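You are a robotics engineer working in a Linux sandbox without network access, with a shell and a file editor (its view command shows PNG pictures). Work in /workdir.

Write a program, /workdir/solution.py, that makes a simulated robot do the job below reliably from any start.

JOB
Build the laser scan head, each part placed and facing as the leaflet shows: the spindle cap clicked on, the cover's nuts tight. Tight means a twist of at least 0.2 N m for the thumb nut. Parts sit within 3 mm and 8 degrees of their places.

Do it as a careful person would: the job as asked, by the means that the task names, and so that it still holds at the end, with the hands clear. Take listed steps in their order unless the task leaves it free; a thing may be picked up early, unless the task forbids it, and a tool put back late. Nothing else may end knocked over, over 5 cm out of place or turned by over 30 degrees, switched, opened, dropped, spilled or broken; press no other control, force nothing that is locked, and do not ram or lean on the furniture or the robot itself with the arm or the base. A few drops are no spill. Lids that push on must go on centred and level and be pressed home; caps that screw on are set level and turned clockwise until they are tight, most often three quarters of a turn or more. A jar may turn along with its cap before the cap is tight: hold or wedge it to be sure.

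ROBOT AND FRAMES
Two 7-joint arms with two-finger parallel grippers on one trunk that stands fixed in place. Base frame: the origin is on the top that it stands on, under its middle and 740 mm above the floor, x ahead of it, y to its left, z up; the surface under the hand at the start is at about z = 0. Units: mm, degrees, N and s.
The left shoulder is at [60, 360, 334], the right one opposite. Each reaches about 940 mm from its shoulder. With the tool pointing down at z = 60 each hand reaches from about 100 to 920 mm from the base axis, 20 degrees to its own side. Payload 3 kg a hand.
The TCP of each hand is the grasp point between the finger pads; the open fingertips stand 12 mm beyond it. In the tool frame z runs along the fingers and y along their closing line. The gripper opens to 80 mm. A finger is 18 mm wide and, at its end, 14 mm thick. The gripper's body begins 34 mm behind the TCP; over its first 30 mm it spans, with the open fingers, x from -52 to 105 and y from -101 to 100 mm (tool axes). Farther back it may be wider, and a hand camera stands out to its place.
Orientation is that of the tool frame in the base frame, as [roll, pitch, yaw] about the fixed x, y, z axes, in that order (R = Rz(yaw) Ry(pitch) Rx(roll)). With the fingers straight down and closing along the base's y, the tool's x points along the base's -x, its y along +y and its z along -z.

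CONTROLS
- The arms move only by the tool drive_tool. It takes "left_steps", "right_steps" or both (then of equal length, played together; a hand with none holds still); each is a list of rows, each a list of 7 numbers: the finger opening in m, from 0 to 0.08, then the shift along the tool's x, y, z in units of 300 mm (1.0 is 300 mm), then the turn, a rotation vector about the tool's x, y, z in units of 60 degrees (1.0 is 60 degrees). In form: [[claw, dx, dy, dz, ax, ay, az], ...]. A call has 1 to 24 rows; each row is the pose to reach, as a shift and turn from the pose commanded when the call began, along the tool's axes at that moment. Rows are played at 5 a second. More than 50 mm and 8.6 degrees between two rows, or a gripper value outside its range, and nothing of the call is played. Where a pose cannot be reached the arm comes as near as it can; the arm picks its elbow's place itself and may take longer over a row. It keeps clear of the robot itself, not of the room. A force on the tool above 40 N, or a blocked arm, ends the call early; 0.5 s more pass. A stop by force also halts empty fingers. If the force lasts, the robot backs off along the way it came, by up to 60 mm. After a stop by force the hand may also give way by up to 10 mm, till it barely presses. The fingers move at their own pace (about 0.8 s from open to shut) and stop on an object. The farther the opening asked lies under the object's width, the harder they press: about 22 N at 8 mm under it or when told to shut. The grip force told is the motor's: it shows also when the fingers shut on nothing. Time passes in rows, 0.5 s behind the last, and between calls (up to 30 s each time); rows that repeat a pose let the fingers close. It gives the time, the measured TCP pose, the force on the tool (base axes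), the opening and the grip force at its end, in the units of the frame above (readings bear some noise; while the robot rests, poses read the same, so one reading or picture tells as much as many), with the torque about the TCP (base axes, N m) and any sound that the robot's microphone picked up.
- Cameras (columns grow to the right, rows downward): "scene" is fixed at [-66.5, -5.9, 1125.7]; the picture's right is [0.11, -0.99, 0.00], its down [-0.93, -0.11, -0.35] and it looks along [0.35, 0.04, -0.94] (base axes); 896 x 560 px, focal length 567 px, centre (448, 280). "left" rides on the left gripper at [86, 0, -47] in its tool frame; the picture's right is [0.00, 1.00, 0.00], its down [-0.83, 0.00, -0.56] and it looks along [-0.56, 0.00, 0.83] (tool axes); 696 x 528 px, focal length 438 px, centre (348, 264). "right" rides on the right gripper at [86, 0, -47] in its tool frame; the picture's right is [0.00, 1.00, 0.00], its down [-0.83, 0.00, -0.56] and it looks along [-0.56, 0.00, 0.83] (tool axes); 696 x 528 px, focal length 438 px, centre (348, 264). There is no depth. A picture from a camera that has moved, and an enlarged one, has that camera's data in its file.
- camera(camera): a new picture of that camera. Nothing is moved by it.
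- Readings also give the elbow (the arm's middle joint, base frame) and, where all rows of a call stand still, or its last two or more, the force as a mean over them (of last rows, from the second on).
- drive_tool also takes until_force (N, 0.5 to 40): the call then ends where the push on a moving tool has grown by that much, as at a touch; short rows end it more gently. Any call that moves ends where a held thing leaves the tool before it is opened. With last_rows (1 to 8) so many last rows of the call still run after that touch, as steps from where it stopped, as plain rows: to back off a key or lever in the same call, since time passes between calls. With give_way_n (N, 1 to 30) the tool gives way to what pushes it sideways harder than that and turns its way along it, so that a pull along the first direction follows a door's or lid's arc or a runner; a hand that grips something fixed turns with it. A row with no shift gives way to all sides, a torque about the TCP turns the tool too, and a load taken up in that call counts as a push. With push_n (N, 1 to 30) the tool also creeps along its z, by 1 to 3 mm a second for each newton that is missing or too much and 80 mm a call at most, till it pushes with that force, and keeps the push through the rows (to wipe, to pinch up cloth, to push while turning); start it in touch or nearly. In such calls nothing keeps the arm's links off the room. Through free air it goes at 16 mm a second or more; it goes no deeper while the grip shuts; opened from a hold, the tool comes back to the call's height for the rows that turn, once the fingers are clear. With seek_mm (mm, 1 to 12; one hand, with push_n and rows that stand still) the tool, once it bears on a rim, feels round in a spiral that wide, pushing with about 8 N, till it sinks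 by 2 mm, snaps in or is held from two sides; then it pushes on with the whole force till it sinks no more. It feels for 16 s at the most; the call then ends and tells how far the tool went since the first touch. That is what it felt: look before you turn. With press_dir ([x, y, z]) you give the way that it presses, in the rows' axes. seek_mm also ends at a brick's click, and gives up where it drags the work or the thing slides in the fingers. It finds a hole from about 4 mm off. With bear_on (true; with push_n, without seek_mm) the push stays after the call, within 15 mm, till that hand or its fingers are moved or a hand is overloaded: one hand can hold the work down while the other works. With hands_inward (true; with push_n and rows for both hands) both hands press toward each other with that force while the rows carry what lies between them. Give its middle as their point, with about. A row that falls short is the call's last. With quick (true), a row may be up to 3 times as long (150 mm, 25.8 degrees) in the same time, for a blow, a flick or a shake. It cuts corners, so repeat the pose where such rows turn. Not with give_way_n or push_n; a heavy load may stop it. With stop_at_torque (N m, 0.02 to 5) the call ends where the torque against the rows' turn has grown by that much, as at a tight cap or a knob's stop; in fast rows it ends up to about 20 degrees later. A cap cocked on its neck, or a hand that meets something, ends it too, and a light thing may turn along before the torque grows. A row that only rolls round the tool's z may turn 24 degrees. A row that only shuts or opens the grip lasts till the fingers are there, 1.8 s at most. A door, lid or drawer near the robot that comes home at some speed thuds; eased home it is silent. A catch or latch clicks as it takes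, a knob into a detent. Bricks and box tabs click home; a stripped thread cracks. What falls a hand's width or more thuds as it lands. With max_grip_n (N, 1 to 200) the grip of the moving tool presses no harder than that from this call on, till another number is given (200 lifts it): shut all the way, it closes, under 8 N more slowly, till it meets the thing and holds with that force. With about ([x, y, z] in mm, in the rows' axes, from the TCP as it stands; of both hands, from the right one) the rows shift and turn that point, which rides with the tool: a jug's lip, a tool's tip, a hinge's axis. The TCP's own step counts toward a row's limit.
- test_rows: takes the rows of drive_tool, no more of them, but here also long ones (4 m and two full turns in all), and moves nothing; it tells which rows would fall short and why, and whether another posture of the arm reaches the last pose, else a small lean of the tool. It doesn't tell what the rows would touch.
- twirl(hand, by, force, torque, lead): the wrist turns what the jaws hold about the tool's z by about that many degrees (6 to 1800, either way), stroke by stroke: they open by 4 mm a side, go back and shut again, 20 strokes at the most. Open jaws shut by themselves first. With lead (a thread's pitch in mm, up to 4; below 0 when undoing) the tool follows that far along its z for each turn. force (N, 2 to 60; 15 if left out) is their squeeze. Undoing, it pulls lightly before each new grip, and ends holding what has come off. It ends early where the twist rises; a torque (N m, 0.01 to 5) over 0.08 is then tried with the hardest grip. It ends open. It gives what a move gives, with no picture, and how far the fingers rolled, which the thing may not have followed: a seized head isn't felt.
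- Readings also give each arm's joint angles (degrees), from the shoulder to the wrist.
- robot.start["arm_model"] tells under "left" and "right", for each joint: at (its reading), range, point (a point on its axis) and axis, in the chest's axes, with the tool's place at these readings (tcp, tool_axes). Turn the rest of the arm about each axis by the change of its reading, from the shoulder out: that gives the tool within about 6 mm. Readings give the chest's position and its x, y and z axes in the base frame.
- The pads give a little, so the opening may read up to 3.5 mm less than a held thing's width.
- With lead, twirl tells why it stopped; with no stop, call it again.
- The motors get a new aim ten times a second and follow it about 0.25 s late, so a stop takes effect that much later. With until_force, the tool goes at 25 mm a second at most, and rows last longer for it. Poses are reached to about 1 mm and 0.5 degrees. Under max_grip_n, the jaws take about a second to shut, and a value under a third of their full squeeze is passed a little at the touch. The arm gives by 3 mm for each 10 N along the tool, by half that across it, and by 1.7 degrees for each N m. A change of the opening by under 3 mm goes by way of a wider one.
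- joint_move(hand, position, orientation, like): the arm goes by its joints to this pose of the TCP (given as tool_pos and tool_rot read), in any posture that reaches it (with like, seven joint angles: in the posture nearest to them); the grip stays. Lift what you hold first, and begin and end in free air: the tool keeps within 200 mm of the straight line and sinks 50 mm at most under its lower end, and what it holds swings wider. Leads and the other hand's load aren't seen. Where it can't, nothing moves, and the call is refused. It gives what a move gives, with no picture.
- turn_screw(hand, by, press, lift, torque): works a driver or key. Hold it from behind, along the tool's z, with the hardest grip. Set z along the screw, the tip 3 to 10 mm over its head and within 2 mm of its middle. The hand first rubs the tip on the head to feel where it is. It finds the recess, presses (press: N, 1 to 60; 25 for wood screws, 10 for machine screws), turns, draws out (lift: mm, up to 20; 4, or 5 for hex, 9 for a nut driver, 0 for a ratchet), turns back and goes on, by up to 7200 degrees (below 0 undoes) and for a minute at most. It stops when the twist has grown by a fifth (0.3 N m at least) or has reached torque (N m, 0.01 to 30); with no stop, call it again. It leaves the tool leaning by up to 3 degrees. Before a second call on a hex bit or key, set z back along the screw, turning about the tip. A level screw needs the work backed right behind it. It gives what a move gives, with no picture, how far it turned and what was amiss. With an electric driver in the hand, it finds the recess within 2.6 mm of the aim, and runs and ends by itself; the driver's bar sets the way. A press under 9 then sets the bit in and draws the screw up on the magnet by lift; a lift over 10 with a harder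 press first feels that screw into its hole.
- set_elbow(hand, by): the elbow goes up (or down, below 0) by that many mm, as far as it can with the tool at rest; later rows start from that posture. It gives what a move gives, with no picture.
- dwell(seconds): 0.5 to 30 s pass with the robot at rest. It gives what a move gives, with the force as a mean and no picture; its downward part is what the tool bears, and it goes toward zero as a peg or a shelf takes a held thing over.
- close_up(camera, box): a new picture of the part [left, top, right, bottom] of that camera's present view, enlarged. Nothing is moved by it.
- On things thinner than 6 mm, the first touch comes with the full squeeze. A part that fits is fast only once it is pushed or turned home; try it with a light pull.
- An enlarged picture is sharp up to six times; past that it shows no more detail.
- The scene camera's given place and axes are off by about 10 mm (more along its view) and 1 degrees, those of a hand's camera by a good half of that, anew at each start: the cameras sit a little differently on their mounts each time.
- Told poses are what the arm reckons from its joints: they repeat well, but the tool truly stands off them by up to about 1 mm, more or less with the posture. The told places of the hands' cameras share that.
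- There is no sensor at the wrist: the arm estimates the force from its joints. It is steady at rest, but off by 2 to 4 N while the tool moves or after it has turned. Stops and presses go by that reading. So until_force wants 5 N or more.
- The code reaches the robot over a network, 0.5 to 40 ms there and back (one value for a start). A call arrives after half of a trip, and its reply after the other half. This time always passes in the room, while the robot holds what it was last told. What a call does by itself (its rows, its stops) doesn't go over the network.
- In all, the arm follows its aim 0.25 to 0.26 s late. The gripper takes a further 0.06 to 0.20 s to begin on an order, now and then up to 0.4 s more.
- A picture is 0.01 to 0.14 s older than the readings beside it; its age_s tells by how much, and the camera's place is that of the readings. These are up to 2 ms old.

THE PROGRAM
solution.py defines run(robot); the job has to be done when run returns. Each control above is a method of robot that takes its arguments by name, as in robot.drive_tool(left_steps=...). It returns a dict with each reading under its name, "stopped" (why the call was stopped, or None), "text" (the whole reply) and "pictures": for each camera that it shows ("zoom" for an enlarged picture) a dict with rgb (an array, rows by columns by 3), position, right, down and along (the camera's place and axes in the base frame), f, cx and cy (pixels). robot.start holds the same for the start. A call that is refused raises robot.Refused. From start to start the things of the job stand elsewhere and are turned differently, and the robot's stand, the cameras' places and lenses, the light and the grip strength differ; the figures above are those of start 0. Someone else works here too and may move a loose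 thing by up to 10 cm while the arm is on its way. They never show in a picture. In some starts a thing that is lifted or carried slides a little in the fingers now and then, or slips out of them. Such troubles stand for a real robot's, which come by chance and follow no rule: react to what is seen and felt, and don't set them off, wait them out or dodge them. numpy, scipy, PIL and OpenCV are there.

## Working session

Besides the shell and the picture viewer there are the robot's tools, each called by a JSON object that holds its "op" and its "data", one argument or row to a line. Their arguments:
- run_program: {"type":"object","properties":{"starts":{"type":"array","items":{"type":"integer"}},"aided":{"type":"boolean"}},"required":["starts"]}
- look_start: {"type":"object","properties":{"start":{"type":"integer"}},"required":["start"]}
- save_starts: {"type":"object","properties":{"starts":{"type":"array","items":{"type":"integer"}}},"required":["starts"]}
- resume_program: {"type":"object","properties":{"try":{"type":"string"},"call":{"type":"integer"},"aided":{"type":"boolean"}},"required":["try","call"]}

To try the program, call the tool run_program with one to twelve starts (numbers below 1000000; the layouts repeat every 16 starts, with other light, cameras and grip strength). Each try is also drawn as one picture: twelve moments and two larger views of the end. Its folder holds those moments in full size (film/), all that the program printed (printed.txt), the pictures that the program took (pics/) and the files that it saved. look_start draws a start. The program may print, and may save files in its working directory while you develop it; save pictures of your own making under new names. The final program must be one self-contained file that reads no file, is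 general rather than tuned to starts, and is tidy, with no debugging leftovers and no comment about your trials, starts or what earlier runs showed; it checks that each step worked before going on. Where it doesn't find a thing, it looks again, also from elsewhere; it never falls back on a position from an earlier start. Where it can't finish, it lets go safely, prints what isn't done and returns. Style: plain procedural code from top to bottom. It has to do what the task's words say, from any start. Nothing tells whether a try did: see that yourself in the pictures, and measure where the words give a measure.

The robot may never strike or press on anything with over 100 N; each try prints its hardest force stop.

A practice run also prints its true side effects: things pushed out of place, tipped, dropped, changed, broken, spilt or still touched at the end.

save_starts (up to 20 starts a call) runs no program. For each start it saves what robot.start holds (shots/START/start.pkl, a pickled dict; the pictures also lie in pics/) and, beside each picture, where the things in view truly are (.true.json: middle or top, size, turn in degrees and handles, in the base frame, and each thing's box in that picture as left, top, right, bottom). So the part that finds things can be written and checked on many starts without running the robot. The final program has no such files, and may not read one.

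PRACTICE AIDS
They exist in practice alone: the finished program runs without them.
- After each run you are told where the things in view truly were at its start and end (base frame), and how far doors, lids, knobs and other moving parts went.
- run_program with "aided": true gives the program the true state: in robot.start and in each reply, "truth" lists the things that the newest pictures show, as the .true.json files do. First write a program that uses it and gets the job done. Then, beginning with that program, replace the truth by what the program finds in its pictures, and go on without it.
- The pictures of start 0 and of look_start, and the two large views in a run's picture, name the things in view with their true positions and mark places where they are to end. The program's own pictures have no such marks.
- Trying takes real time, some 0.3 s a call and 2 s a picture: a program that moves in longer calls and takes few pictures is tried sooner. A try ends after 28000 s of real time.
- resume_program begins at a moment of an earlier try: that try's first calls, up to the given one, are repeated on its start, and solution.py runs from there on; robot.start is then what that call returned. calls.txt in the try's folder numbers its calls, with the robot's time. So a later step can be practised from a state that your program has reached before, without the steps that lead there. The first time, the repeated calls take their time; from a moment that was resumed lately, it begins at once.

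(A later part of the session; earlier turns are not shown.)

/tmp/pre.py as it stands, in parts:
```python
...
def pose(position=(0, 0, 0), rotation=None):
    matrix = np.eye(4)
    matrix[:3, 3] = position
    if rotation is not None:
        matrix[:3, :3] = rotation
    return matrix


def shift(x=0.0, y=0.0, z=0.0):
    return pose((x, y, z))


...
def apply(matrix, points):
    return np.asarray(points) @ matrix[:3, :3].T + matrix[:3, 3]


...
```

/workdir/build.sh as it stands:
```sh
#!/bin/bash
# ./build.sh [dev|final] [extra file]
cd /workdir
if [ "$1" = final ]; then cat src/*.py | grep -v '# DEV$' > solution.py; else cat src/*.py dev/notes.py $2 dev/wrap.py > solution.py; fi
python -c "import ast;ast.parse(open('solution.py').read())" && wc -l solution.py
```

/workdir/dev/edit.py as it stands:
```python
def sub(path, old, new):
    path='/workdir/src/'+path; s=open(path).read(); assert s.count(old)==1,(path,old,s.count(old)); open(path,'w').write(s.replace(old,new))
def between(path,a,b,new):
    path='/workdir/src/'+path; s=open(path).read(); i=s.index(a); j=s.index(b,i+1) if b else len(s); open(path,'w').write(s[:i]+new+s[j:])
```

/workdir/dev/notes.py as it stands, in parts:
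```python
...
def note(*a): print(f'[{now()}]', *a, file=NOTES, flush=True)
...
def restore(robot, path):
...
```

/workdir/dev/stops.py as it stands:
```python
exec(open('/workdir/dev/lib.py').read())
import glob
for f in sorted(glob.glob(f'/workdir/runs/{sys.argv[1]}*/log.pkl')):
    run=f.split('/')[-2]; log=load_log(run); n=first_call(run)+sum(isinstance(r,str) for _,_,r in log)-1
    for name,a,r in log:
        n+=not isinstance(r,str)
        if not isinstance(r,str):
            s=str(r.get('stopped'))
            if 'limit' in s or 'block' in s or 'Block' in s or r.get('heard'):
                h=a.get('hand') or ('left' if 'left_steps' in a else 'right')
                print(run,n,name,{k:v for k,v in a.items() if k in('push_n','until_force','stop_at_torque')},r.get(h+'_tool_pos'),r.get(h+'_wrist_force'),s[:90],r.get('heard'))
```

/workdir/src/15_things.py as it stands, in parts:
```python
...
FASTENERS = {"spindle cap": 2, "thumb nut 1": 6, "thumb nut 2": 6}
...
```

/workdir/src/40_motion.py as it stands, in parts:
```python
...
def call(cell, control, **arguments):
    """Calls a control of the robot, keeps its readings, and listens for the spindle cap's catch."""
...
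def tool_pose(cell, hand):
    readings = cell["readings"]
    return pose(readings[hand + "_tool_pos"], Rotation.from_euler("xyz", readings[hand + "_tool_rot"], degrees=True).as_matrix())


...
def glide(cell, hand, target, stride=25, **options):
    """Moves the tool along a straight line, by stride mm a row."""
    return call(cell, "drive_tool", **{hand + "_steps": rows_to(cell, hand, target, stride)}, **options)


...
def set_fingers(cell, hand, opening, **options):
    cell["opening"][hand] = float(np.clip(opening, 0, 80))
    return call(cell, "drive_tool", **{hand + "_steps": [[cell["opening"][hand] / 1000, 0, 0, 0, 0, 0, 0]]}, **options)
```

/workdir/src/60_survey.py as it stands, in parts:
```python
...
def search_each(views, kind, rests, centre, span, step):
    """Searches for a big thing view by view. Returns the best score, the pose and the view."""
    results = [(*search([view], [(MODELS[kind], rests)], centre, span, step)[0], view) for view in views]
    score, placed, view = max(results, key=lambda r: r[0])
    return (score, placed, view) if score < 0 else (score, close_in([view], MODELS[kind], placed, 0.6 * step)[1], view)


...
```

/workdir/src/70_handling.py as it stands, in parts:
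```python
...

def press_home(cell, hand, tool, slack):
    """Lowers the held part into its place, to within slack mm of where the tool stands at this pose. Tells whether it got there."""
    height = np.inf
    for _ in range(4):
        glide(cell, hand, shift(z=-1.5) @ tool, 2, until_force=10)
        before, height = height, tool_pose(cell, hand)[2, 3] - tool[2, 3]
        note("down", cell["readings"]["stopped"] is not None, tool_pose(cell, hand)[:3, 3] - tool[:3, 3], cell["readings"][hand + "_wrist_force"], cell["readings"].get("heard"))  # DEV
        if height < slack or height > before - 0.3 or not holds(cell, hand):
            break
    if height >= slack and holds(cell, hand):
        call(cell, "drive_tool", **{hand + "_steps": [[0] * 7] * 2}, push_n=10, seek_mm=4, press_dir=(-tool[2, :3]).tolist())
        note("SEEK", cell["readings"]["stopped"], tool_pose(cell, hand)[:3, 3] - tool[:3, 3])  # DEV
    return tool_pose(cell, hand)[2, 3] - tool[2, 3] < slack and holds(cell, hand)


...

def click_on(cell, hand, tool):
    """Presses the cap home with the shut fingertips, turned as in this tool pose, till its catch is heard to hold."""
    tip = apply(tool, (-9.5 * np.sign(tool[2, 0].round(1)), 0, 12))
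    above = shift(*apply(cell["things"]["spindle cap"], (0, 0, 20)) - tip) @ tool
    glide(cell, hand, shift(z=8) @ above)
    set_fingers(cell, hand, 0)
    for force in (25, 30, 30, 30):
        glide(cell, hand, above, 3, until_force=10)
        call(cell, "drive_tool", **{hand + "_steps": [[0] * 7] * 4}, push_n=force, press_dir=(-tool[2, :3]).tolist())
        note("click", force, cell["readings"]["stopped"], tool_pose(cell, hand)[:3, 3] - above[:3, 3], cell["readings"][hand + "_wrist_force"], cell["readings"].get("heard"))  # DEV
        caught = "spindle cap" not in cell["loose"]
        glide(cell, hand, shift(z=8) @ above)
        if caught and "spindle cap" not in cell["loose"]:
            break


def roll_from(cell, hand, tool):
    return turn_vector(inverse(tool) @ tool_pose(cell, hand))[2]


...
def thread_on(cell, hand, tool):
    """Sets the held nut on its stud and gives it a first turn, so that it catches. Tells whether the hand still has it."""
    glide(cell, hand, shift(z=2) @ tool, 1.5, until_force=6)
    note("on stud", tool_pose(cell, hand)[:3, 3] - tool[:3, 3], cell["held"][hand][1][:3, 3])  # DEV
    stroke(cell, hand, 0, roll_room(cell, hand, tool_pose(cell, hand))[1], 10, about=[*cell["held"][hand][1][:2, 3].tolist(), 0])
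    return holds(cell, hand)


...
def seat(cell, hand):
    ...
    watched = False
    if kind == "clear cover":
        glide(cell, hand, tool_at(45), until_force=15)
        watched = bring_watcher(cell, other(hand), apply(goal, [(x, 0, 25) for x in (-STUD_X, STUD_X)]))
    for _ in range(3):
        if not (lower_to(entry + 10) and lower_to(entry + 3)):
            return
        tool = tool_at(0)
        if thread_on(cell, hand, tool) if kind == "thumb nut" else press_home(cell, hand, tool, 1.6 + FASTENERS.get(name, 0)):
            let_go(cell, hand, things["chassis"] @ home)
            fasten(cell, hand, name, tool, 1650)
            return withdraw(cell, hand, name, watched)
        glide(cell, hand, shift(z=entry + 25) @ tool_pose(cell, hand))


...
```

```bash
cd /workdir && cat > dev/x_pull.py <<'E'

def run(robot):
    cell = restore(robot, '/workdir/runs/032_start110/ck_237.pkl')
    cell['readings'] = robot.start
    hand = 'left'
    def truth():
        r = robot.camera(camera=hand)
        print('   ', [(t['name'], t['centre'], t['foot_top_z'], t['tilt']) for t in r.get('truth') or [] if 'cap' in t['name'] or 'polygon' in t['name']])
    truth()
    set_fingers(cell, hand, 31)
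    tool = tool_pose(cell, hand)
    tool[:3, 3] = (182.8, -133.3, 62.5)
    glide(cell, hand, shift(z=25) @ tool)
    glide(cell, hand, tool, 5, until_force=10)
    set_fingers(cell, hand, 0)
    truth()
    for k in range(9):
        r = glide(cell, hand, shift(z=1.5 * (k + 1)) @ tool, 1)
        heard = r.get('heard')
        r = call(cell, 'dwell', seconds=0.6)
        print(k, r[hand + '_tool_pos'], r[hand + '_wrist_force'], r[hand + '_grip_width'], heard, r.get('heard'))
        truth()
E
./build.sh dev dev/x_pull.py
```

```text
2149 solution.py
```

{"op": "resume_program", "data": {
  "try": "032_start110",
  "call": 236,
  "aided": true
}}

```text
start 110: the program ran to its end; ended at 399 s after 33 calls; force stops 0; side effects: head cap is still touched; picture: runs/033_start110/film.png
truly, at the start (base frame, mm): scan head chassis middle [240.0, -67.0, 36.0], turned -107.0 degrees; laser module middle [277.0, 193.0, 21.0], turned -6.0 degrees; collimator lens middle [413.0, 86.0, 21.0], turned -101.0 degrees; slit plate middle [411.0, 212.0, 21.0], turned -25.0 degrees; beam shaper middle [204.0, 311.0, 18.0], turned 130.0 degrees; corner mirror middle [374.0, 336.0, 20.0], turned -135.0 degrees; scan lens middle [433.0, -48.0, 18.0], turned -29.0 degrees; sloped mirror middle [185.0, 133.0, 18.0], turned 87.0 degrees; beam sensor middle [337.0, 397.0, 16.0], turned 61.0 degrees; polygon mirror middle [499.0, 36.0, 7.0], turned 24.0 degrees; clear cover middle [291.0, -424.0, 12.0], turned 112.0 degrees; spindle cap middle [119.0, 189.0, 8.0], turned 71.0 degrees; thumb nut middle [519.0, -275.0, 9.0], turned -150.0 degrees; thumb nut middle [582.0, -438.0, 9.0], turned -98.0 degrees; leaflet middle [666.0, -94.0, 133.0], turned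 -90.0 degrees
truly, at the end (base frame, mm): scan head chassis middle [240.0, -67.0, 36.0], turned -107.0 degrees; laser module middle [312.0, -2.0, 35.0], turned -106.0 degrees; collimator lens middle [298.0, -51.0, 35.0], turned -107.0 degrees; slit plate middle [286.0, -88.0, 35.0], turned -107.0 degrees; beam shaper middle [276.0, -124.0, 32.0], turned -107.0 degrees; corner mirror middle [262.0, -168.0, 34.0], turned -107.0 degrees; scan lens middle [433.0, -48.0, 18.0], turned -29.0 degrees; sloped mirror middle [185.0, 133.0, 18.0], turned 87.0 degrees; beam sensor middle [337.0, 397.0, 16.0], turned 61.0 degrees; polygon mirror middle [183.0, -134.0, 39.0], turned 14.0 degrees; clear cover middle [291.0, -424.0, 12.0], turned 112.0 degrees; spindle cap middle [182.0, -134.0, 69.0], turned -95.0 degrees; thumb nut middle [519.0, -275.0, 9.0], turned -150.0 degrees; thumb nut middle [582.0, -438.0, 9.0], turned -98.0 degrees
    [('polygon mirror', [183.0, -134.0, 39.0], [32.0, 46.0], 0), ('spindle cap', [183.0, -134.0, 55.0], [48.0, 63.0], 0)]
    [('polygon mirror', [183.0, -134.0, 39.0], [32.0, 46.0], 0), ('spindle cap', [182.0, -134.0, 55.0], [47.0, 63.0], 0)]
0 [182.7, -133.0, 62.0] [0.5, 2.9, -2.2] 19.0 None None
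    [('polygon mirror', [183.0, -134.0, 39.0], [32.0, 46.0], 0), ('spindle cap', [182.0, -134.0, 55.0], [48.0, 63.0], 0)]
1 [182.6, -133.9, 67.7] [1.9, 0.6, -2.7] 19.0 pop None
    [('polygon mirror', [183.0, -134.0, 39.0], [32.0, 46.0], 0), ('spindle cap', [182.0, -135.0, 61.0], [53.0, 68.0], 0)]
2 [182.6, -134.0, 67.7] [1.9, 0.2, -2.5] 19.0 None None
    [('polygon mirror', [183.0, -134.0, 39.0], [32.0, 46.0], 0), ('spindle cap', [182.0, -135.0, 61.0], [53.0, 68.0], 0)]
3 [183.4, -132.7, 67.4] [1.2, -0.5, -2.0] 19.0 None None
    [('polygon mirror', [183.0, -134.0, 39.0], [32.0, 46.0], 0), ('spindle cap', [183.0, -134.0, 61.0], [53.0, 68.0], 0)]
4 [182.7, -132.9, 70.9] [1.3, 1.8, -2.4] 19.0 None None
    [('polygon mirror', [183.0, -134.0, 39.0], [32.0, 46.0], 0), ('spindle cap', [182.0, -134.0, 64.0], [56.0, 71.0], 0)]
5 [182.9, -133.6, 70.8] [0.3, 2.1, -2.3] 19.0 None None
    [('polygon mirror', [183.0, -134.0, 39.0], [32.0, 46.0], 0), ('spindle cap', [183.0, -135.0, 64.0], [56.0, 71.0], 0)]
6 [182.6, -133.2, 73.3] [-0.1, 2.1, -2.9] 19.0 None None
    [('polygon mirror', [183.0, -134.0, 39.0], [32.0, 46.0], 0), ('spindle cap', [182.0, -134.0, 66.0], [59.0, 74.0], 0)]
7 [182.9, -133.1, 74.3] [-0.5, 1.0, -2.7] 19.0 None None
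    [('polygon mirror', [183.0, -134.0, 39.0], [32.0, 46.0], 0), ('spindle cap', [182.0, -134.0, 67.0], [60.0, 75.0], 0)]
8 [182.9, -133.2, 76.2] [-0.1, 1.5, -2.8] 19.0 None None
    [('polygon mirror', [183.0, -134.0, 39.0], [32.0, 46.0], 0), ('spindle cap', [182.0, -134.0, 69.0], [62.0, 77.0], 0)]
cpu 2 calls 34 MB 119
```

```bash
cd /workdir && cat > /tmp/e5.py <<'E'
exec(open('/workdir/dev/edit.py').read())
between('70_handling.py','def click_on(','def roll_from(','''def click_on(cell, hand, tool):
    """Presses the cap home with the shut fingertips, turned as in this tool pose, till its catch is heard to hold."""
    tip = apply(tool, (-9.5 * np.sign(tool[2, 0].round(1)), 0, 12))
    touching = shift(*apply(cell["things"]["spindle cap"], (0, 0, 17)) - tip) @ tool
    glide(cell, hand, shift(z=11) @ touching)
    set_fingers(cell, hand, 0)
    for force in (25, 30, 30, 30):
        glide(cell, hand, touching, 3, until_force=10)
        call(cell, "drive_tool", **{hand + "_steps": [[0] * 7] * 4}, push_n=force, press_dir=(-tool[2, :3]).tolist())
        note("click", force, cell["readings"]["stopped"], tool_pose(cell, hand)[:3, 3] - touching[:3, 3], cell["readings"][hand + "_wrist_force"], cell["readings"].get("heard"))  # DEV
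        caught = "spindle cap" not in cell["loose"]
        glide(cell, hand, shift(z=11) @ touching)
        if caught and "spindle cap" not in cell["loose"]:
            break


''')
sub('70_handling.py','''def press_home(cell, hand, tool, slack):
    """Lowers the held part into its place, to within slack mm of where the tool stands at this pose. Tells whether it got there."""
    height = np.inf
''','''def press_home(cell, hand, tool):
    """Lowers the held part till the tool stands at this pose; a cap stays just short of its catch. Tells whether it got there."""
    if cell["held"][hand][0] == "spindle cap":
        tool = shift(z=4) @ tool
    height, slack = np.inf, 1.6
''')
sub('70_handling.py','''        if thread_on(cell, hand, tool) if kind == "thumb nut" else press_home(cell, hand, tool, 1.6 + FASTENERS.get(name, 0)):''','''        if (thread_on if kind == "thumb nut" else press_home)(cell, hand, tool):''')
E
python /tmp/e5.py; ./build.sh dev
```

```text
2129 solution.py
```

{"op": "run_program", "data": {
  "starts": [112,113,115,116,117,118,119,124,130]
}}

```text
start 112: the program ran to its end; ended at 946 s after 606 calls; force stops 0; side effects: none; picture: runs/034_start112/film.png
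truly, at the start (base frame, mm): scan head chassis middle [218.0, -58.0, 36.0], turned 170.0 degrees; laser module middle [358.0, 304.0, 21.0], turned 80.0 degrees; collimator lens middle [252.0, 109.0, 21.0], turned -53.0 degrees; slit plate middle [145.0, 120.0, 21.0], turned -14.0 degrees; beam shaper middle [237.0, 336.0, 18.0], turned -7.0 degrees; corner mirror middle [177.0, 185.0, 20.0], turned 56.0 degrees; scan lens middle [460.0, 202.0, 18.0], turned 111.0 degrees; sloped mirror middle [374.0, 456.0, 18.0], turned 40.0 degrees; beam sensor middle [420.0, 268.0, 16.0], turned 110.0 degrees; polygon mirror middle [507.0, 273.0, 7.0], turned 36.0 degrees; clear cover middle [283.0, -386.0, 12.0], turned 60.0 degrees; spindle cap middle [294.0, 383.0, 8.0], turned -99.0 degrees; thumb nut middle [500.0, -366.0, 9.0], turned 112.0 degrees; thumb nut middle [471.0, -201.0, 9.0], turned -38.0 degrees; leaflet middle [631.0, -68.0, 133.0], turned -96.0 degrees
truly, at the end (base frame, mm): scan head chassis middle [216.0, -59.0, 36.0], turned 171.0 degrees; laser module middle [290.0, -122.0, 35.0], turned 171.0 degrees; collimator lens middle [240.0, -114.0, 35.0], turned -9.0 degrees; slit plate middle [203.0, -108.0, 35.0], turned -9.0 degrees; beam shaper middle [164.0, -101.0, 32.0], turned -9.0 degrees; corner mirror middle [120.0, -94.0, 34.0], turned 171.0 degrees; scan lens middle [211.0, -21.0, 32.0], turned 171.0 degrees; sloped mirror middle [264.0, -31.0, 32.0], turned 171.0 degrees; beam sensor middle [314.0, -24.0, 30.0], turned 171.0 degrees; polygon mirror middle [144.0, -11.0, 39.0], turned -130.0 degrees; clear cover middle [217.0, -60.0, 74.0], turned -9.0 degrees; spindle cap middle [143.0, -11.0, 54.0], turned -1.0 degrees; thumb nut middle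 [90.0, -38.0, 75.0], turned 48.0 degrees; thumb nut middle [343.0, -80.0, 75.0], turned 94.0 degrees
The scan head is built.
cpu 163 calls 607 MB 411

start 113: the program ran to its end; ended at 837 s after 530 calls; force stops 1, the hardest at 40 N; side effects: none; picture: runs/034_start113/film.png
truly, at the start (base frame, mm): scan head chassis middle [337.0, -59.0, 36.0], turned -92.0 degrees; laser module middle [375.0, 430.0, 21.0], turned 151.0 degrees; collimator lens middle [291.0, 120.0, 21.0], turned -94.0 degrees; slit plate middle [481.0, 152.0, 21.0], turned 104.0 degrees; beam shaper middle [419.0, 260.0, 18.0], turned -70.0 degrees; corner mirror middle [478.0, 217.0, 20.0], turned -84.0 degrees; scan lens middle [274.0, 313.0, 18.0], turned 157.0 degrees; sloped mirror middle [100.0, 25.0, 18.0], turned 69.0 degrees; beam sensor middle [136.0, 257.0, 16.0], turned 101.0 degrees; polygon mirror middle [485.0, -42.0, 7.0], turned -85.0 degrees; clear cover middle [295.0, -398.0, 12.0], turned -93.0 degrees; spindle cap middle [106.0, 94.0, 8.0], turned -28.0 degrees; thumb nut middle [566.0, -271.0, 9.0], turned 141.0 degrees; thumb nut middle [576.0, -378.0, 9.0], turned 13.0 degrees; leaflet middle [656.0, 46.0, 133.0], turned -86.0 degrees
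truly, at the end (base frame, mm): scan head chassis middle [336.0, -58.0, 36.0], turned -92.0 degrees; laser module middle [390.0, 23.0, 35.0], turned -92.0 degrees; collimator lens middle [388.0, -28.0, 35.0], turned -93.0 degrees; slit plate middle [386.0, -66.0, 35.0], turned 88.0 degrees; beam shaper middle [385.0, -104.0, 32.0], turned -92.0 degrees; corner mirror middle [383.0, -150.0, 34.0], turned -93.0 degrees; scan lens middle [300.0, -68.0, 32.0], turned 87.0 degrees; sloped mirror middle [302.0, -14.0, 32.0], turned -93.0 degrees; beam sensor middle [290.0, 36.0, 30.0], turned -92.0 degrees; polygon mirror middle [297.0, -136.0, 39.0], turned -93.0 degrees; clear cover middle [336.0, -57.0, 74.0], turned -92.0 degrees; spindle cap middle [297.0, -136.0, 54.0], turned -50.0 degrees; thumb nut middle [331.0, -186.0, 75.0], turned -105.0 degrees; thumb nut middle [342.0, 70.0, 75.0], turned -81.0 degrees
The scan head is built.
cpu 123 calls 531 MB 333

start 115: the simulator could not run this start; take another

start 116: the program ran to its end; ended at 715 s after 466 calls; force stops 0; side effects: none; picture: runs/034_start116/film.png
truly, at the start (base frame, mm): scan head chassis middle [283.0, -34.0, 36.0], turned 77.0 degrees; laser module middle [471.0, 71.0, 21.0], turned 135.0 degrees; collimator lens middle [443.0, 216.0, 21.0], turned 22.0 degrees; slit plate middle [504.0, 174.0, 21.0], turned 71.0 degrees; beam shaper middle [502.0, -34.0, 18.0], turned 39.0 degrees; corner mirror middle [245.0, 229.0, 20.0], turned -102.0 degrees; scan lens middle [368.0, 254.0, 18.0], turned 75.0 degrees; sloped mirror middle [227.0, 331.0, 18.0], turned 174.0 degrees; beam sensor middle [186.0, 170.0, 16.0], turned -163.0 degrees; polygon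 mirror middle [485.0, -130.0, 7.0], turned 174.0 degrees; clear cover middle [340.0, -485.0, 12.0], turned -177.0 degrees; spindle cap middle [539.0, 341.0, 8.0], turned -99.0 degrees; thumb nut middle [365.0, -308.0, 9.0], turned -4.0 degrees; thumb nut middle [420.0, -267.0, 9.0], turned -143.0 degrees; leaflet middle [655.0, -44.0, 133.0], turned -86.0 degrees
truly, at the end (base frame, mm): scan head chassis middle [284.0, -33.0, 36.0], turned 77.0 degrees; laser module middle [216.0, -103.0, 35.0], turned 77.0 degrees; collimator lens middle [228.0, -53.0, 35.0], turned -103.0 degrees; slit plate middle [237.0, -16.0, 35.0], turned 77.0 degrees; beam shaper middle [245.0, 21.0, 32.0], turned 77.0 degrees; corner mirror middle [256.0, 66.0, 34.0], turned 77.0 degrees; scan lens middle [321.0, -30.0, 32.0], turned 76.0 degrees; sloped mirror middle [309.0, -82.0, 32.0], turned 77.0 degrees; beam sensor middle [312.0, -133.0, 30.0], turned 77.0 degrees; polygon mirror middle [337.0, 36.0, 39.0], turned -163.0 degrees; clear cover middle [284.0, -33.0, 74.0], turned -103.0 degrees; spindle cap middle [337.0, 36.0, 55.0], turned -172.0 degrees; thumb nut middle [313.0, 91.0, 75.0], turned -156.0 degrees; thumb nut middle [255.0, -158.0, 75.0], turned 16.0 degrees
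The scan head is built.
cpu 86 calls 467 MB 333

start 117: the program ran to its end; ended at 739 s after 462 calls; force stops 0; side effects: none; picture: runs/034_start117/film.png
truly, at the start (base frame, mm): scan head chassis middle [263.0, 24.0, 36.0], turned 141.0 degrees; laser module middle [542.0, 318.0, 21.0], turned -33.0 degrees; collimator lens middle [420.0, 376.0, 21.0], turned 77.0 degrees; slit plate middle [262.0, 349.0, 21.0], turned 176.0 degrees; beam shaper middle [356.0, 391.0, 18.0], turned -112.0 degrees; corner mirror middle [175.0, 508.0, 20.0], turned -126.0 degrees; scan lens middle [342.0, 257.0, 18.0], turned 73.0 degrees; sloped mirror middle [265.0, 227.0, 18.0], turned -37.0 degrees; beam sensor middle [476.0, 431.0, 16.0], turned 117.0 degrees; polygon mirror middle [444.0, 298.0, 7.0], turned -13.0 degrees; clear cover middle [243.0, -339.0, 12.0], turned -107.0 degrees; spindle cap middle [212.0, 230.0, 8.0], turned 153.0 degrees; thumb nut middle [494.0, -264.0, 9.0], turned -88.0 degrees; thumb nut middle [509.0, -29.0, 9.0], turned 110.0 degrees; leaflet middle [657.0, -22.0, 133.0], turned -90.0 degrees
truly, at the end (base frame, mm): scan head chassis middle [263.0, 24.0, 36.0], turned 142.0 degrees; laser module middle [297.0, -67.0, 35.0], turned 142.0 degrees; collimator lens middle [257.0, -35.0, 35.0], turned -39.0 degrees; slit plate middle [227.0, -11.0, 35.0], turned 142.0 degrees; beam shaper middle [197.0, 13.0, 32.0], turned 142.0 degrees; corner mirror middle [162.0, 41.0, 34.0], turned 142.0 degrees; scan lens middle [276.0, 60.0, 32.0], turned 142.0 degrees; sloped mirror middle [318.0, 26.0, 32.0], turned 142.0 degrees; beam sensor middle [365.0, 6.0, 30.0], turned 142.0 degrees; polygon mirror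 middle [223.0, 102.0, 39.0], turned -39.0 degrees; clear cover middle [263.0, 24.0, 74.0], turned 141.0 degrees; spindle cap middle [223.0, 102.0, 54.0], turned 131.0 degrees; thumb nut middle [163.0, 104.0, 75.0], turned 134.0 degrees; thumb nut middle [363.0, -55.0, 75.0], turned -130.0 degrees
The scan head is built.
cpu 89 calls 463 MB 333

start 118: the program ran to its end; ended at 929 s after 636 calls; force stops 0; side effects: none; picture: runs/034_start118/film.png
truly, at the start (base frame, mm): scan head chassis middle [228.0, 10.0, 36.0], turned 0.0 degrees; laser module middle [105.0, 248.0, 21.0], turned 23.0 degrees; collimator lens middle [455.0, 88.0, 21.0], turned -122.0 degrees; slit plate middle [159.0, 179.0, 21.0], turned 154.0 degrees; beam shaper middle [229.0, 319.0, 18.0], turned 169.0 degrees; corner mirror middle [311.0, 176.0, 20.0], turned 67.0 degrees; scan lens middle [509.0, 30.0, 18.0], turned 23.0 degrees; sloped mirror middle [446.0, 167.0, 18.0], turned 0.0 degrees; beam sensor middle [364.0, 197.0, 16.0], turned -43.0 degrees; polygon mirror middle [375.0, 263.0, 7.0], turned -165.0 degrees; clear cover middle [316.0, -384.0, 12.0], turned -115.0 degrees; spindle cap middle [208.0, 201.0, 8.0], turned 26.0 degrees; thumb nut middle [527.0, -120.0, 9.0], turned -33.0 degrees; thumb nut middle [486.0, -351.0, 9.0], turned 74.0 degrees; leaflet middle [662.0, -77.0, 133.0], turned -89.0 degrees
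truly, at the end (base frame, mm): scan head chassis middle [226.0, 10.0, 36.0], turned 0.0 degrees; laser module middle [143.0, 61.0, 35.0], turned 0.0 degrees; collimator lens middle [194.0, 60.0, 35.0], turned 179.0 degrees; slit plate middle [232.0, 60.0, 35.0], turned 180.0 degrees; beam shaper middle [270.0, 60.0, 32.0], turned 180.0 degrees; corner mirror middle [316.0, 60.0, 34.0], turned 0.0 degrees; scan lens middle [237.0, -26.0, 32.0], turned 0.0 degrees; sloped mirror middle [183.0, -26.0, 32.0], turned 0.0 degrees; beam sensor middle [134.0, -39.0, 30.0], turned 0.0 degrees; polygon mirror middle [305.0, -26.0, 39.0], turned -121.0 degrees; clear cover middle [226.0, 10.0, 74.0], turned 180.0 degrees; spindle cap middle [306.0, -26.0, 54.0], turned 9.0 degrees; thumb nut middle [98.0, 10.0, 75.0], turned -28.0 degrees; thumb nut middle [354.0, 10.0, 75.0], turned -65.0 degrees
The scan head is built.
cpu 122 calls 637 MB 377

start 119: the program ran to its end; ended at 735 s after 474 calls; force stops 0; side effects: none; picture: runs/034_start119/film.png
truly, at the start (base frame, mm): scan head chassis middle [240.0, -13.0, 36.0], turned 8.0 degrees; laser module middle [381.0, 242.0, 21.0], turned 118.0 degrees; collimator lens middle [439.0, 260.0, 21.0], turned -36.0 degrees; slit plate middle [280.0, 256.0, 21.0], turned -13.0 degrees; beam shaper middle [461.0, -38.0, 18.0], turned -56.0 degrees; corner mirror middle [183.0, 254.0, 20.0], turned 59.0 degrees; scan lens middle [426.0, 35.0, 18.0], turned -14.0 degrees; sloped mirror middle [453.0, 118.0, 18.0], turned -172.0 degrees; beam sensor middle [391.0, 140.0, 16.0], turned 62.0 degrees; polygon mirror middle [491.0, -113.0, 7.0], turned -161.0 degrees; clear cover middle [291.0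, -389.0, 12.0], turned -51.0 degrees; spindle cap middle [286.0, 142.0, 8.0], turned -164.0 degrees; thumb nut middle [493.0, -375.0, 9.0], turned -116.0 degrees; thumb nut middle [269.0, -189.0, 9.0], turned -125.0 degrees; leaflet middle [671.0, -14.0, 133.0], turned -90.0 degrees
truly, at the end (base frame, mm): scan head chassis middle [239.0, -12.0, 36.0], turned 8.0 degrees; laser module middle [150.0, 27.0, 35.0], turned 8.0 degrees; collimator lens middle [201.0, 33.0, 35.0], turned 8.0 degrees; slit plate middle [238.0, 39.0, 35.0], turned 8.0 degrees; beam shaper middle [276.0, 44.0, 32.0], turned 8.0 degrees; corner mirror middle [321.0, 50.0, 34.0], turned 8.0 degrees; scan lens middle [256.0, -46.0, 32.0], turned 8.0 degrees; sloped mirror middle [202.0, -53.0, 32.0], turned 8.0 degrees; beam sensor middle [156.0, -74.0, 30.0], turned 8.0 degrees; polygon mirror middle [323.0, -36.0, 39.0], turned -172.0 degrees; clear cover middle [239.0, -12.0, 74.0], turned 8.0 degrees; spindle cap middle [323.0, -37.0, 54.0], turned 172.0 degrees; thumb nut middle [366.0, 5.0, 75.0], turned 134.0 degrees; thumb nut middle [112.0, -29.0, 75.0], turned 54.0 degrees
The scan head is built.
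cpu 92 calls 475 MB 341

start 124: the program ran to its end; ended at 851 s after 512 calls; force stops 0; side effects: none; picture: runs/034_start124/film.png
truly, at the start (base frame, mm): scan head chassis middle [298.0, -54.0, 36.0], turned -87.0 degrees; laser module middle [386.0, 141.0, 21.0], turned -16.0 degrees; collimator lens middle [309.0, 224.0, 21.0], turned 90.0 degrees; slit plate middle [410.0, 366.0, 21.0], turned -143.0 degrees; beam shaper middle [222.0, 399.0, 18.0], turned 85.0 degrees; corner mirror middle [456.0, 362.0, 20.0], turned -178.0 degrees; scan lens middle [266.0, 156.0, 18.0], turned -14.0 degrees; sloped mirror middle [211.0, 173.0, 18.0], turned -20.0 degrees; beam sensor middle [118.0, 85.0, 16.0], turned -8.0 degrees; polygon mirror middle [328.0, 311.0, 7.0], turned -16.0 degrees; clear cover middle [285.0, -381.0, 12.0], turned -80.0 degrees; spindle cap middle [459.0, 86.0, 8.0], turned -165.0 degrees; thumb nut middle [468.0, -381.0, 9.0], turned -47.0 degrees; thumb nut middle [92.0, -49.0, 9.0], turned -179.0 degrees; leaflet middle [590.0, -3.0, 133.0], turned -91.0 degrees
truly, at the end (base frame, mm): scan head chassis middle [297.0, -54.0, 36.0], turned -87.0 degrees; laser module middle [343.0, 32.0, 35.0], turned -87.0 degrees; collimator lens middle [345.0, -19.0, 35.0], turned 94.0 degrees; slit plate middle [347.0, -57.0, 35.0], turned 93.0 degrees; beam shaper middle [349.0, -95.0, 32.0], turned -87.0 degrees; corner mirror middle [352.0, -141.0, 34.0], turned -87.0 degrees; scan lens middle [262.0, -68.0, 32.0], turned 93.0 degrees; sloped mirror middle [259.0, -14.0, 32.0], turned -87.0 degrees; beam sensor middle [242.0, 34.0, 30.0], turned -87.0 degrees; polygon mirror middle [266.0, -135.0,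 39.0], turned 33.0 degrees; clear cover middle [297.0, -55.0, 74.0], turned -87.0 degrees; spindle cap middle [265.0, -136.0, 54.0], turned 133.0 degrees; thumb nut middle [304.0, -182.0, 75.0], turned 51.0 degrees; thumb nut middle [290.0, 74.0, 75.0], turned 43.0 degrees
The scan head is built.
cpu 131 calls 513 MB 341

start 130: the program ran to its end; ended at 917 s after 608 calls; force stops 0; side effects: none; picture: runs/034_start130/film.png
truly, at the start (base frame, mm): scan head chassis middle [275.0, -46.0, 36.0], turned 8.0 degrees; laser module middle [341.0, 439.0, 21.0], turned -67.0 degrees; collimator lens middle [471.0, 5.0, 21.0], turned -27.0 degrees; slit plate middle [329.0, 109.0, 21.0], turned 87.0 degrees; beam shaper middle [119.0, 93.0, 18.0], turned -57.0 degrees; corner mirror middle [547.0, 260.0, 20.0], turned -137.0 degrees; scan lens middle [436.0, 240.0, 18.0], turned -159.0 degrees; sloped mirror middle [247.0, 127.0, 18.0], turned -156.0 degrees; beam sensor middle [69.0, 142.0, 16.0], turned 85.0 degrees; polygon mirror middle [400.0, 161.0, 7.0], turned -15.0 degrees; clear cover middle [297.0, -364.0, 12.0], turned 151.0 degrees; spindle cap middle [186.0, 188.0, 8.0], turned 152.0 degrees; thumb nut middle [591.0, -367.0, 9.0], turned -6.0 degrees; thumb nut middle [538.0, -358.0, 9.0], turned 77.0 degrees; leaflet middle [622.0, -97.0, 133.0], turned -88.0 degrees
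truly, at the end (base frame, mm): scan head chassis middle [275.0, -46.0, 36.0], turned 8.0 degrees; laser module middle [186.0, -8.0, 35.0], turned 8.0 degrees; collimator lens middle [237.0, -1.0, 35.0], turned 8.0 degrees; slit plate middle [274.0, 5.0, 35.0], turned 8.0 degrees; beam shaper middle [312.0, 10.0, 32.0], turned -172.0 degrees; corner mirror middle [358.0, 16.0, 34.0], turned 8.0 degrees; scan lens middle [292.0, -80.0, 32.0], turned -172.0 degrees; sloped mirror middle [239.0, -87.0, 32.0], turned 8.0 degrees; beam sensor middle [192.0, -108.0, 30.0], turned 8.0 degrees; polygon mirror middle [359.0, -70.0, 39.0], turned -52.0 degrees; clear cover middle [275.0, -46.0, 74.0], turned -172.0 degrees; spindle cap middle [359.0, -70.0, 54.0], turned 93.0 degrees; thumb nut middle [148.0, -63.0, 75.0], turned -99.0 degrees; thumb nut middle [402.0, -28.0, 75.0], turned -39.0 degrees
The scan head is built.
cpu 145 calls 609 MB 377
```

```bash
cd /workdir; python dev/odd.py 034 | cut -c1-200; python dev/stops.py 034 | cut -c1-200; grep  "click" runs/034_*/notes.txt | cut -c1-200; grep -h -B1 "click" runs/034_*/notes.txt | grep down
```

```text
== 034_start112
 [59] mount right [-1.37 0.56 16.36 0.75 -0.3 -0.4 -0.94 0.16 -0.14 0.03 -0.08 -0.1 ] worst 2.11
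spindle  [260] find again spindle cap -484 0.0 at [294.11 382.84 0.13] yaw 19.3 tilt 0.0
spindle  [295] chassis anew [(0.59, [0.4, 0.1]), (0.59, [0.4, 0.1])]
spindle  [295] leads spindle cap [(943, [207.0, 355.0]), (30, [422.0, 247.0]), (-13, [476.0, 183.0])]
spindle  [308] lies False spindle cap 816 0.94 [-0. -0.01 1. ] at [208.43 355.13 -0.6 ] yaw -103.0 tilt 0.6
clear co [441] down True [-1.03 -0.43 7.94] [-1.4, 0.1, -1.7] None
clear co [442] down True [-0.83 -0.43 8.14] [0.0, -0.3, -1.5] None
clear co [443] SEEK stopped in row 2 (left hand): it sank and bears again, or is held from two sides; the commanded pose is now the measured one [-1.03 0.37 -1
  strokes 1 [('1858', '80', 'N'), ('1886', '27', 'S'), ('1910', '25', 'S'), ('1938', '28', 'S')]
  strokes -50 [('1971', '139', 'N'), ('1991', '10', 'S'), ('2011', '12', 'S'), ('2031', '14', 'S')]
== 034_start113
beam sen [235] REFUSED pick None
beam sen [272] chassis 0.84 [ 0.17 -2.36 -0.71] [-0.09 -0.12 0.01]
thumb nu [411] chassis 0.74 [-0.22 1.07 2.34] [ 0.18 0.21 -0.2 ]
  strokes -69 [('1939', '109', 'S'), ('1959', '14', 'S'), ('1979', '15', 'S'), ('1999', '16', 'S')]
  strokes -50 [('1976', '141', 'N'), ('1996', '19', 'S'), ('2028', '32', 'S'), ('2048', '2', 'S')]
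== 034_start116
spindle  [234] click 25 None [ 0.21 -0.2 -0.09] [-5.6, 6.1, 23.5] None
thumb nu [352] SLID 0.1 0.69
thumb nu [352] hold 0.69 [ 0.05 -0.12 6.97] [-0.4 -0.74 -0.21] at [313.5 89.49 148.77] yaw 58.7 tilt 0.9
  strokes -20 [('1972', '141', 'N'), ('1992', '15', 'S'), ('2012', '14', 'S'), ('2032', '14', 'S')]
  strokes -60 [('1977', '140', 'N'), ('1997', '0', 'S'), ('2017', '6', 'S'), ('2037', '7', 'S')]
== 034_start117
  strokes -74 [('2067', '42', 'S'), ('2087', '2', 'S'), ('2107', '3', 'S'), ('2127', '2', 'S')]
  strokes -45 [('1972', '141', 'N'), ('1992', '10', 'S'), ('2012', '14', 'S'), ('2032', '16', 'S')]
== 034_start118
collimat [176] chassis anew [(0.49, [1.3, 0.1]), (0.51, [1.4, 0.2])]
collimat [176] leads slit plate [(1066, [158.0, 178.0]), (-71, [373.0, 66.0]), (-86, [373.0, 38.0])]
collimat [195] lies False slit plate 934 0.8 [0. 0. 1.] at [159.29 178.76 0.25] yaw 154.9 tilt 0.1
beam sen [293] find again beam sensor -405 0.0 at [362.17 199.25 0.15] yaw -43.1 tilt 0.0
beam sen [329] chassis anew [(0.62, [1.2, 0.2]), (0.62, [1.2, 0.2])]
beam sen [329] leads beam sensor [(895, [430.0, 247.0]), (-127, [525.0, 53.0]), (-136, [355.0, -82.0])]
beam sen [349] lies False beam sensor 940 0.74 [ 0. -0. 1.] at [429.22 247.7 0.48] yaw -36.0 tilt 0.1
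  strokes -65 [('1970', '135', 'S'), ('1990', '6', 'S'), ('2010', '19', 'S'), ('2030', '18', 'S')]
  strokes -15 [('2148', '38', 'S'), ('2168', '0', 'S'), ('2188', '5', 'S'), ('2208', '1', 'S')]
== 034_start119
  strokes -69 [('1982', '50', 'S'), ('2002', '9', 'S'), ('2022', '21', 'S'), ('2042', '12', 'S')]
  strokes -65 [('2064', '99', 'S'), ('2084', '6', 'S'), ('2104', '6', 'S'), ('2124', '8', 'S')]
== 034_start124
corner m [94] SLID 0.22 0.75
corner m [94] hold 0.75 [-0.23 -1.04 7.35] [-0.01 -2.05 -2.49] at [ 350.58 -143.92 96.38] yaw -85.0 tilt 2.0
beam sen [252] SLID 0.28 0.76
beam sen [252] hold 0.76 [-0.36 0.15 3.13] [-0.15 -0.01 -0.16] at [243.75 37.77 100.46] yaw -86.7 tilt 0.1
  strokes -69 [('2016', '62', 'S'), ('2036', '20', 'S'), ('2056', '18', 'S'), ('2076', '18', 'S')]
thumb nu [460] SLID 0.18 0.69
thumb nu [460] hold 0.69 [ 0. -0.02 2.55] [-0.01 -0.89 -0.05] at [291.37 73.35 79.31] yaw 93.2 tilt 0.9
  strokes -89 [('2028', '53', 'S'), ('2048', '19', 'S'), ('2072', '24', 'S'), ('2100', '27', 'S')]
== 034_start130
sloped m [281] LOST sloped mirror 0.0 stopped in row 4 (right hand): the held thing left the tool; the commanded pose is now the measured one None
sloped m [315] chassis anew [(0.63, [0.7, 0.1]), (0.64, [0.8, 0.1])]
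sloped m [315] leads sloped mirror [(1597, [275.0, 151.0]), (1588, [277.0, 151.0]), (-226, [417.0, -83.0])]
sloped m [337] lies False sloped mirror 2092 0.87 [ 1. -0. -0.] at [275.42 149.6 11.74] yaw 34.5 tilt 90.2
sloped m [337] PLAN sloped mirror ('sloped mirror', 'right', 'turn', 7.9, 61.0, 138, [68.0, 54.0, -1.0, 69.0, -1.0, 105.0, -2.0])
sloped m [376] lies False sloped mirror 2507 0.86 [-0. -0. 1.] at [262.61 162.83 0.51] yaw 45.1 tilt 0.1
scan len [412] SLID 0.54 0.76
scan len [412] hold 0.76 [0.2 0.14 2.91] [-0.03 -0.54 -0.02] at [292.37 -78.19 101.3 ] yaw 8.2 tilt 0.8
  strokes -70 [('1966', '127', 'S'), ('1986', '5', 'S'), ('2006', '2', 'S'), ('2026', '5', 'S')]
  strokes -10 [('1958', '128', 'S'), ('1978', '3', 'S'), ('1998', '2', 'S'), ('2018', '6', 'S')]
034_start112 349 drive_tool {'push_n': 25} [146.5, -8.6, 72.9] [-3.1, -6.9, 22.6] None snap
034_start113 229 drive_tool {'push_n': 25} [298.2, -137.5, 73.5] [0.6, 2.4, 0.2] stopped in row 3 (right hand): the force on the tool passed its limit at 40 N (the reading snap
034_start116 233 drive_tool {'until_force': 10} [337.3, 35.6, 75.5] [0.6, 0.0, 0.6] None snap
034_start117 208 drive_tool {'push_n': 25} [224.0, 103.1, 73.3] [-5.9, -10.4, 26.6] None snap
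034_start118 281 drive_tool {'push_n': 25} [308.9, -26.2, 73.5] [-4.4, -4.0, 24.2] None snap
034_start119 222 drive_tool {'push_n': 25} [325.4, -36.2, 73.4] [-6.6, -6.2, 24.9] None snap
034_start124 233 drive_tool {'push_n': 25} [267.5, -136.7, 73.1] [-3.0, 7.2, 25.8] None snap
034_start130 224 drive_tool {'push_n': 25} [359.6, -68.0, 74.2] [-6.8, -6.8, 26.8] None snap
runs/034_start112/notes.txt:[349] click 25 None [ 1.02  0.41 -1.87] [-3.1, -6.9, 22.6] snap
runs/034_start113/notes.txt:[229] click 25 stopped in row 3 (right hand): the force on the tool passed its limit at 40 N (the readings are from after the stop); the commanded pose is now the measured 
runs/034_start116/notes.txt:[234] click 25 None [ 0.21 -0.2  -0.09] [-5.6, 6.1, 23.5] None
runs/034_start117/notes.txt:[208] click 25 None [ 0.81  0.25 -1.76] [-5.9, -10.4, 26.6] snap
runs/034_start118/notes.txt:[281] click 25 None [ 0.59  0.05 -1.91] [-4.4, -4.0, 24.2] snap
runs/034_start119/notes.txt:[222] click 25 None [ 0.33  0.45 -1.71] [-6.6, -6.2, 24.9] snap
runs/034_start124/notes.txt:[233] click 25 None [ 1.05 -0.48 -1.45] [-3.0, 7.2, 25.8] snap
runs/034_start130/notes.txt:[224] click 25 None [-0.14  1.02 -0.95] [-6.8, -6.8, 26.8] snap
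[344] down False [-0.02  0.38 -1.33] [0.7, 0.4, -1.4] None
[224] down False [ 0.17  0.07 -1.94] [-4.5, 1.1, 0.0] None
[229] down False [ 0.42  0.19 -1.54] [2.1, -0.7, 1.2] None
[203] down False [-0.02 -0.1  -1.68] [0.4, -1.4, -1.0] None
[276] down False [-0.4   0.13 -1.45] [-0.1, -0.6, 1.0] None
[217] down False [ 0.07  0.03 -1.57] [-1.2, 0.4, -0.1] None
[228] down False [ 0.12  0.24 -1.69] [0.2, 2.7, 1.5] None
[219] down False [ 0.04 -0.31 -1.06] [-0.6, 1.0, -0.2] None
```

```bash
cd /workdir && for d in runs/02[789]_* runs/03[1-4]_*; do [ -f $d/notes.txt ] && echo -n "$(basename $d | sed 's/_start/:/')=$(grep -m1 '] shut' $d/notes.txt | awk '{print $6}') "; done; echo; cat > /tmp/e6.py <<'E'
exec(open('/workdir/dev/edit.py').read())
between('70_handling.py','    touching = shift(','        call(cell, "drive_tool"','''    above = shift(*apply(cell["things"]["spindle cap"], (0, 0, 19)) - tip) @ tool
    glide(cell, hand, shift(z=9) @ above)
    set_fingers(cell, hand, 0)
    for force in (25, 30, 30, 30):
        glide(cell, hand, above, 3, until_force=10)
''')
sub('70_handling.py','- touching[:3, 3]','- above[:3, 3]')
sub('70_handling.py','shift(z=11) @ touching','shift(z=9) @ above')
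sub('60_survey.py','max(results, key=lambda r: r[0])\n    return (score','max(results, key=lambda r: r[0], default=(-np.inf, None, None))\n    return (score')
E
python /tmp/e6.py; ./build.sh final; python dev/lint.py; grep -n "#" solution.py | grep -v -- '-----' | cut -c1-170; grep -n "print\|open(\|note(\|checkpoint\|truth" solution.py
```

```text
027:49=42.4 027:50=21.0 027:51=22.6 027:52=33.6 027:53= 027:55=35.6 027:56=35.2 027:57=39.2 027:59= 027:60=24.8 027:62=41.9 027:63=43.0 028:64=34.9 028:65=34.0 028:66=37.2 028:67=24.4 028:69=33.8 028:71=32.2 028:75=25.9 028:77=37.5 028:78=38.1 028:79=33.6 029:80=39.1 029:81=22.2 029:82=41.5 029:83=24.4 029:84=35.9 029:85=23.6 029:87=23.2 029:88=41.9 029:89=35.1 029:91=33.5 031:100=32.2 031:101=27.6 031:102=31.0 031:103=37.7 031:106=35.9 031:96=22.0 031:97=38.6 031:98=31.5 031:99=35.2 032:104=20.6 032:107=22.8 032:108=21.8 032:109=35.7 032:110=37.3 032:111=41.0 032:114=45.1 033:110= 034:112=30.6 034:113=29.7 034:116=44.9 034:117=27.7 034:118=32.0 034:119=21.6 034:124=24.8 034:130=34.3 
2028 solution.py
longest [131, 131, 131, 131, 131, 131, 132, 132, 132, 133] 0
179:# Middle of each pocket on the chassis and half the footprint of its part. Parts face along the chassis' x.
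242:# Points all over each thing, to keep clear of. The cover's plate hardly shows in pictures, so its model lacks it.
248:# Where each part belongs on the chassis, in the leaflet's order.
256:# The parts that must be made fast, and how far above its place each sits until then.
259:# How each part can be gripped: what speaks against it, the place of the TCP, the direction of the tool's x, and the width.
273:# Into how many like views a thing falls when it is turned about its upright axis.
438:# Balls that cover each link of an arm that stands straight up: link, x, y, z from the shoulder, radius.
867:# How a face of each colour counts where the picture is dark, red, light or plain; first for faces that look up.
1005:# For each hand: places on the bench to look at, and the direction of the tool's x for it.
1262:# How far the fingers lean, and how far they stay short of the grip's place, so that their tips alone hold the part.
1704:# The height at which a part first meets what guides it, where that is not a pocket's rim.
1860:        # The shut fingers centre the tool on the nut along their closing line.
179:# Middle of each pocket on the chassis and half the footprint of its part. Parts face along the chassis' x.
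2022:        print("The robot refused a move:", refusal)
2028:    print("Not done: " + ", ".join(left) if left else "The scan head is built.")
```

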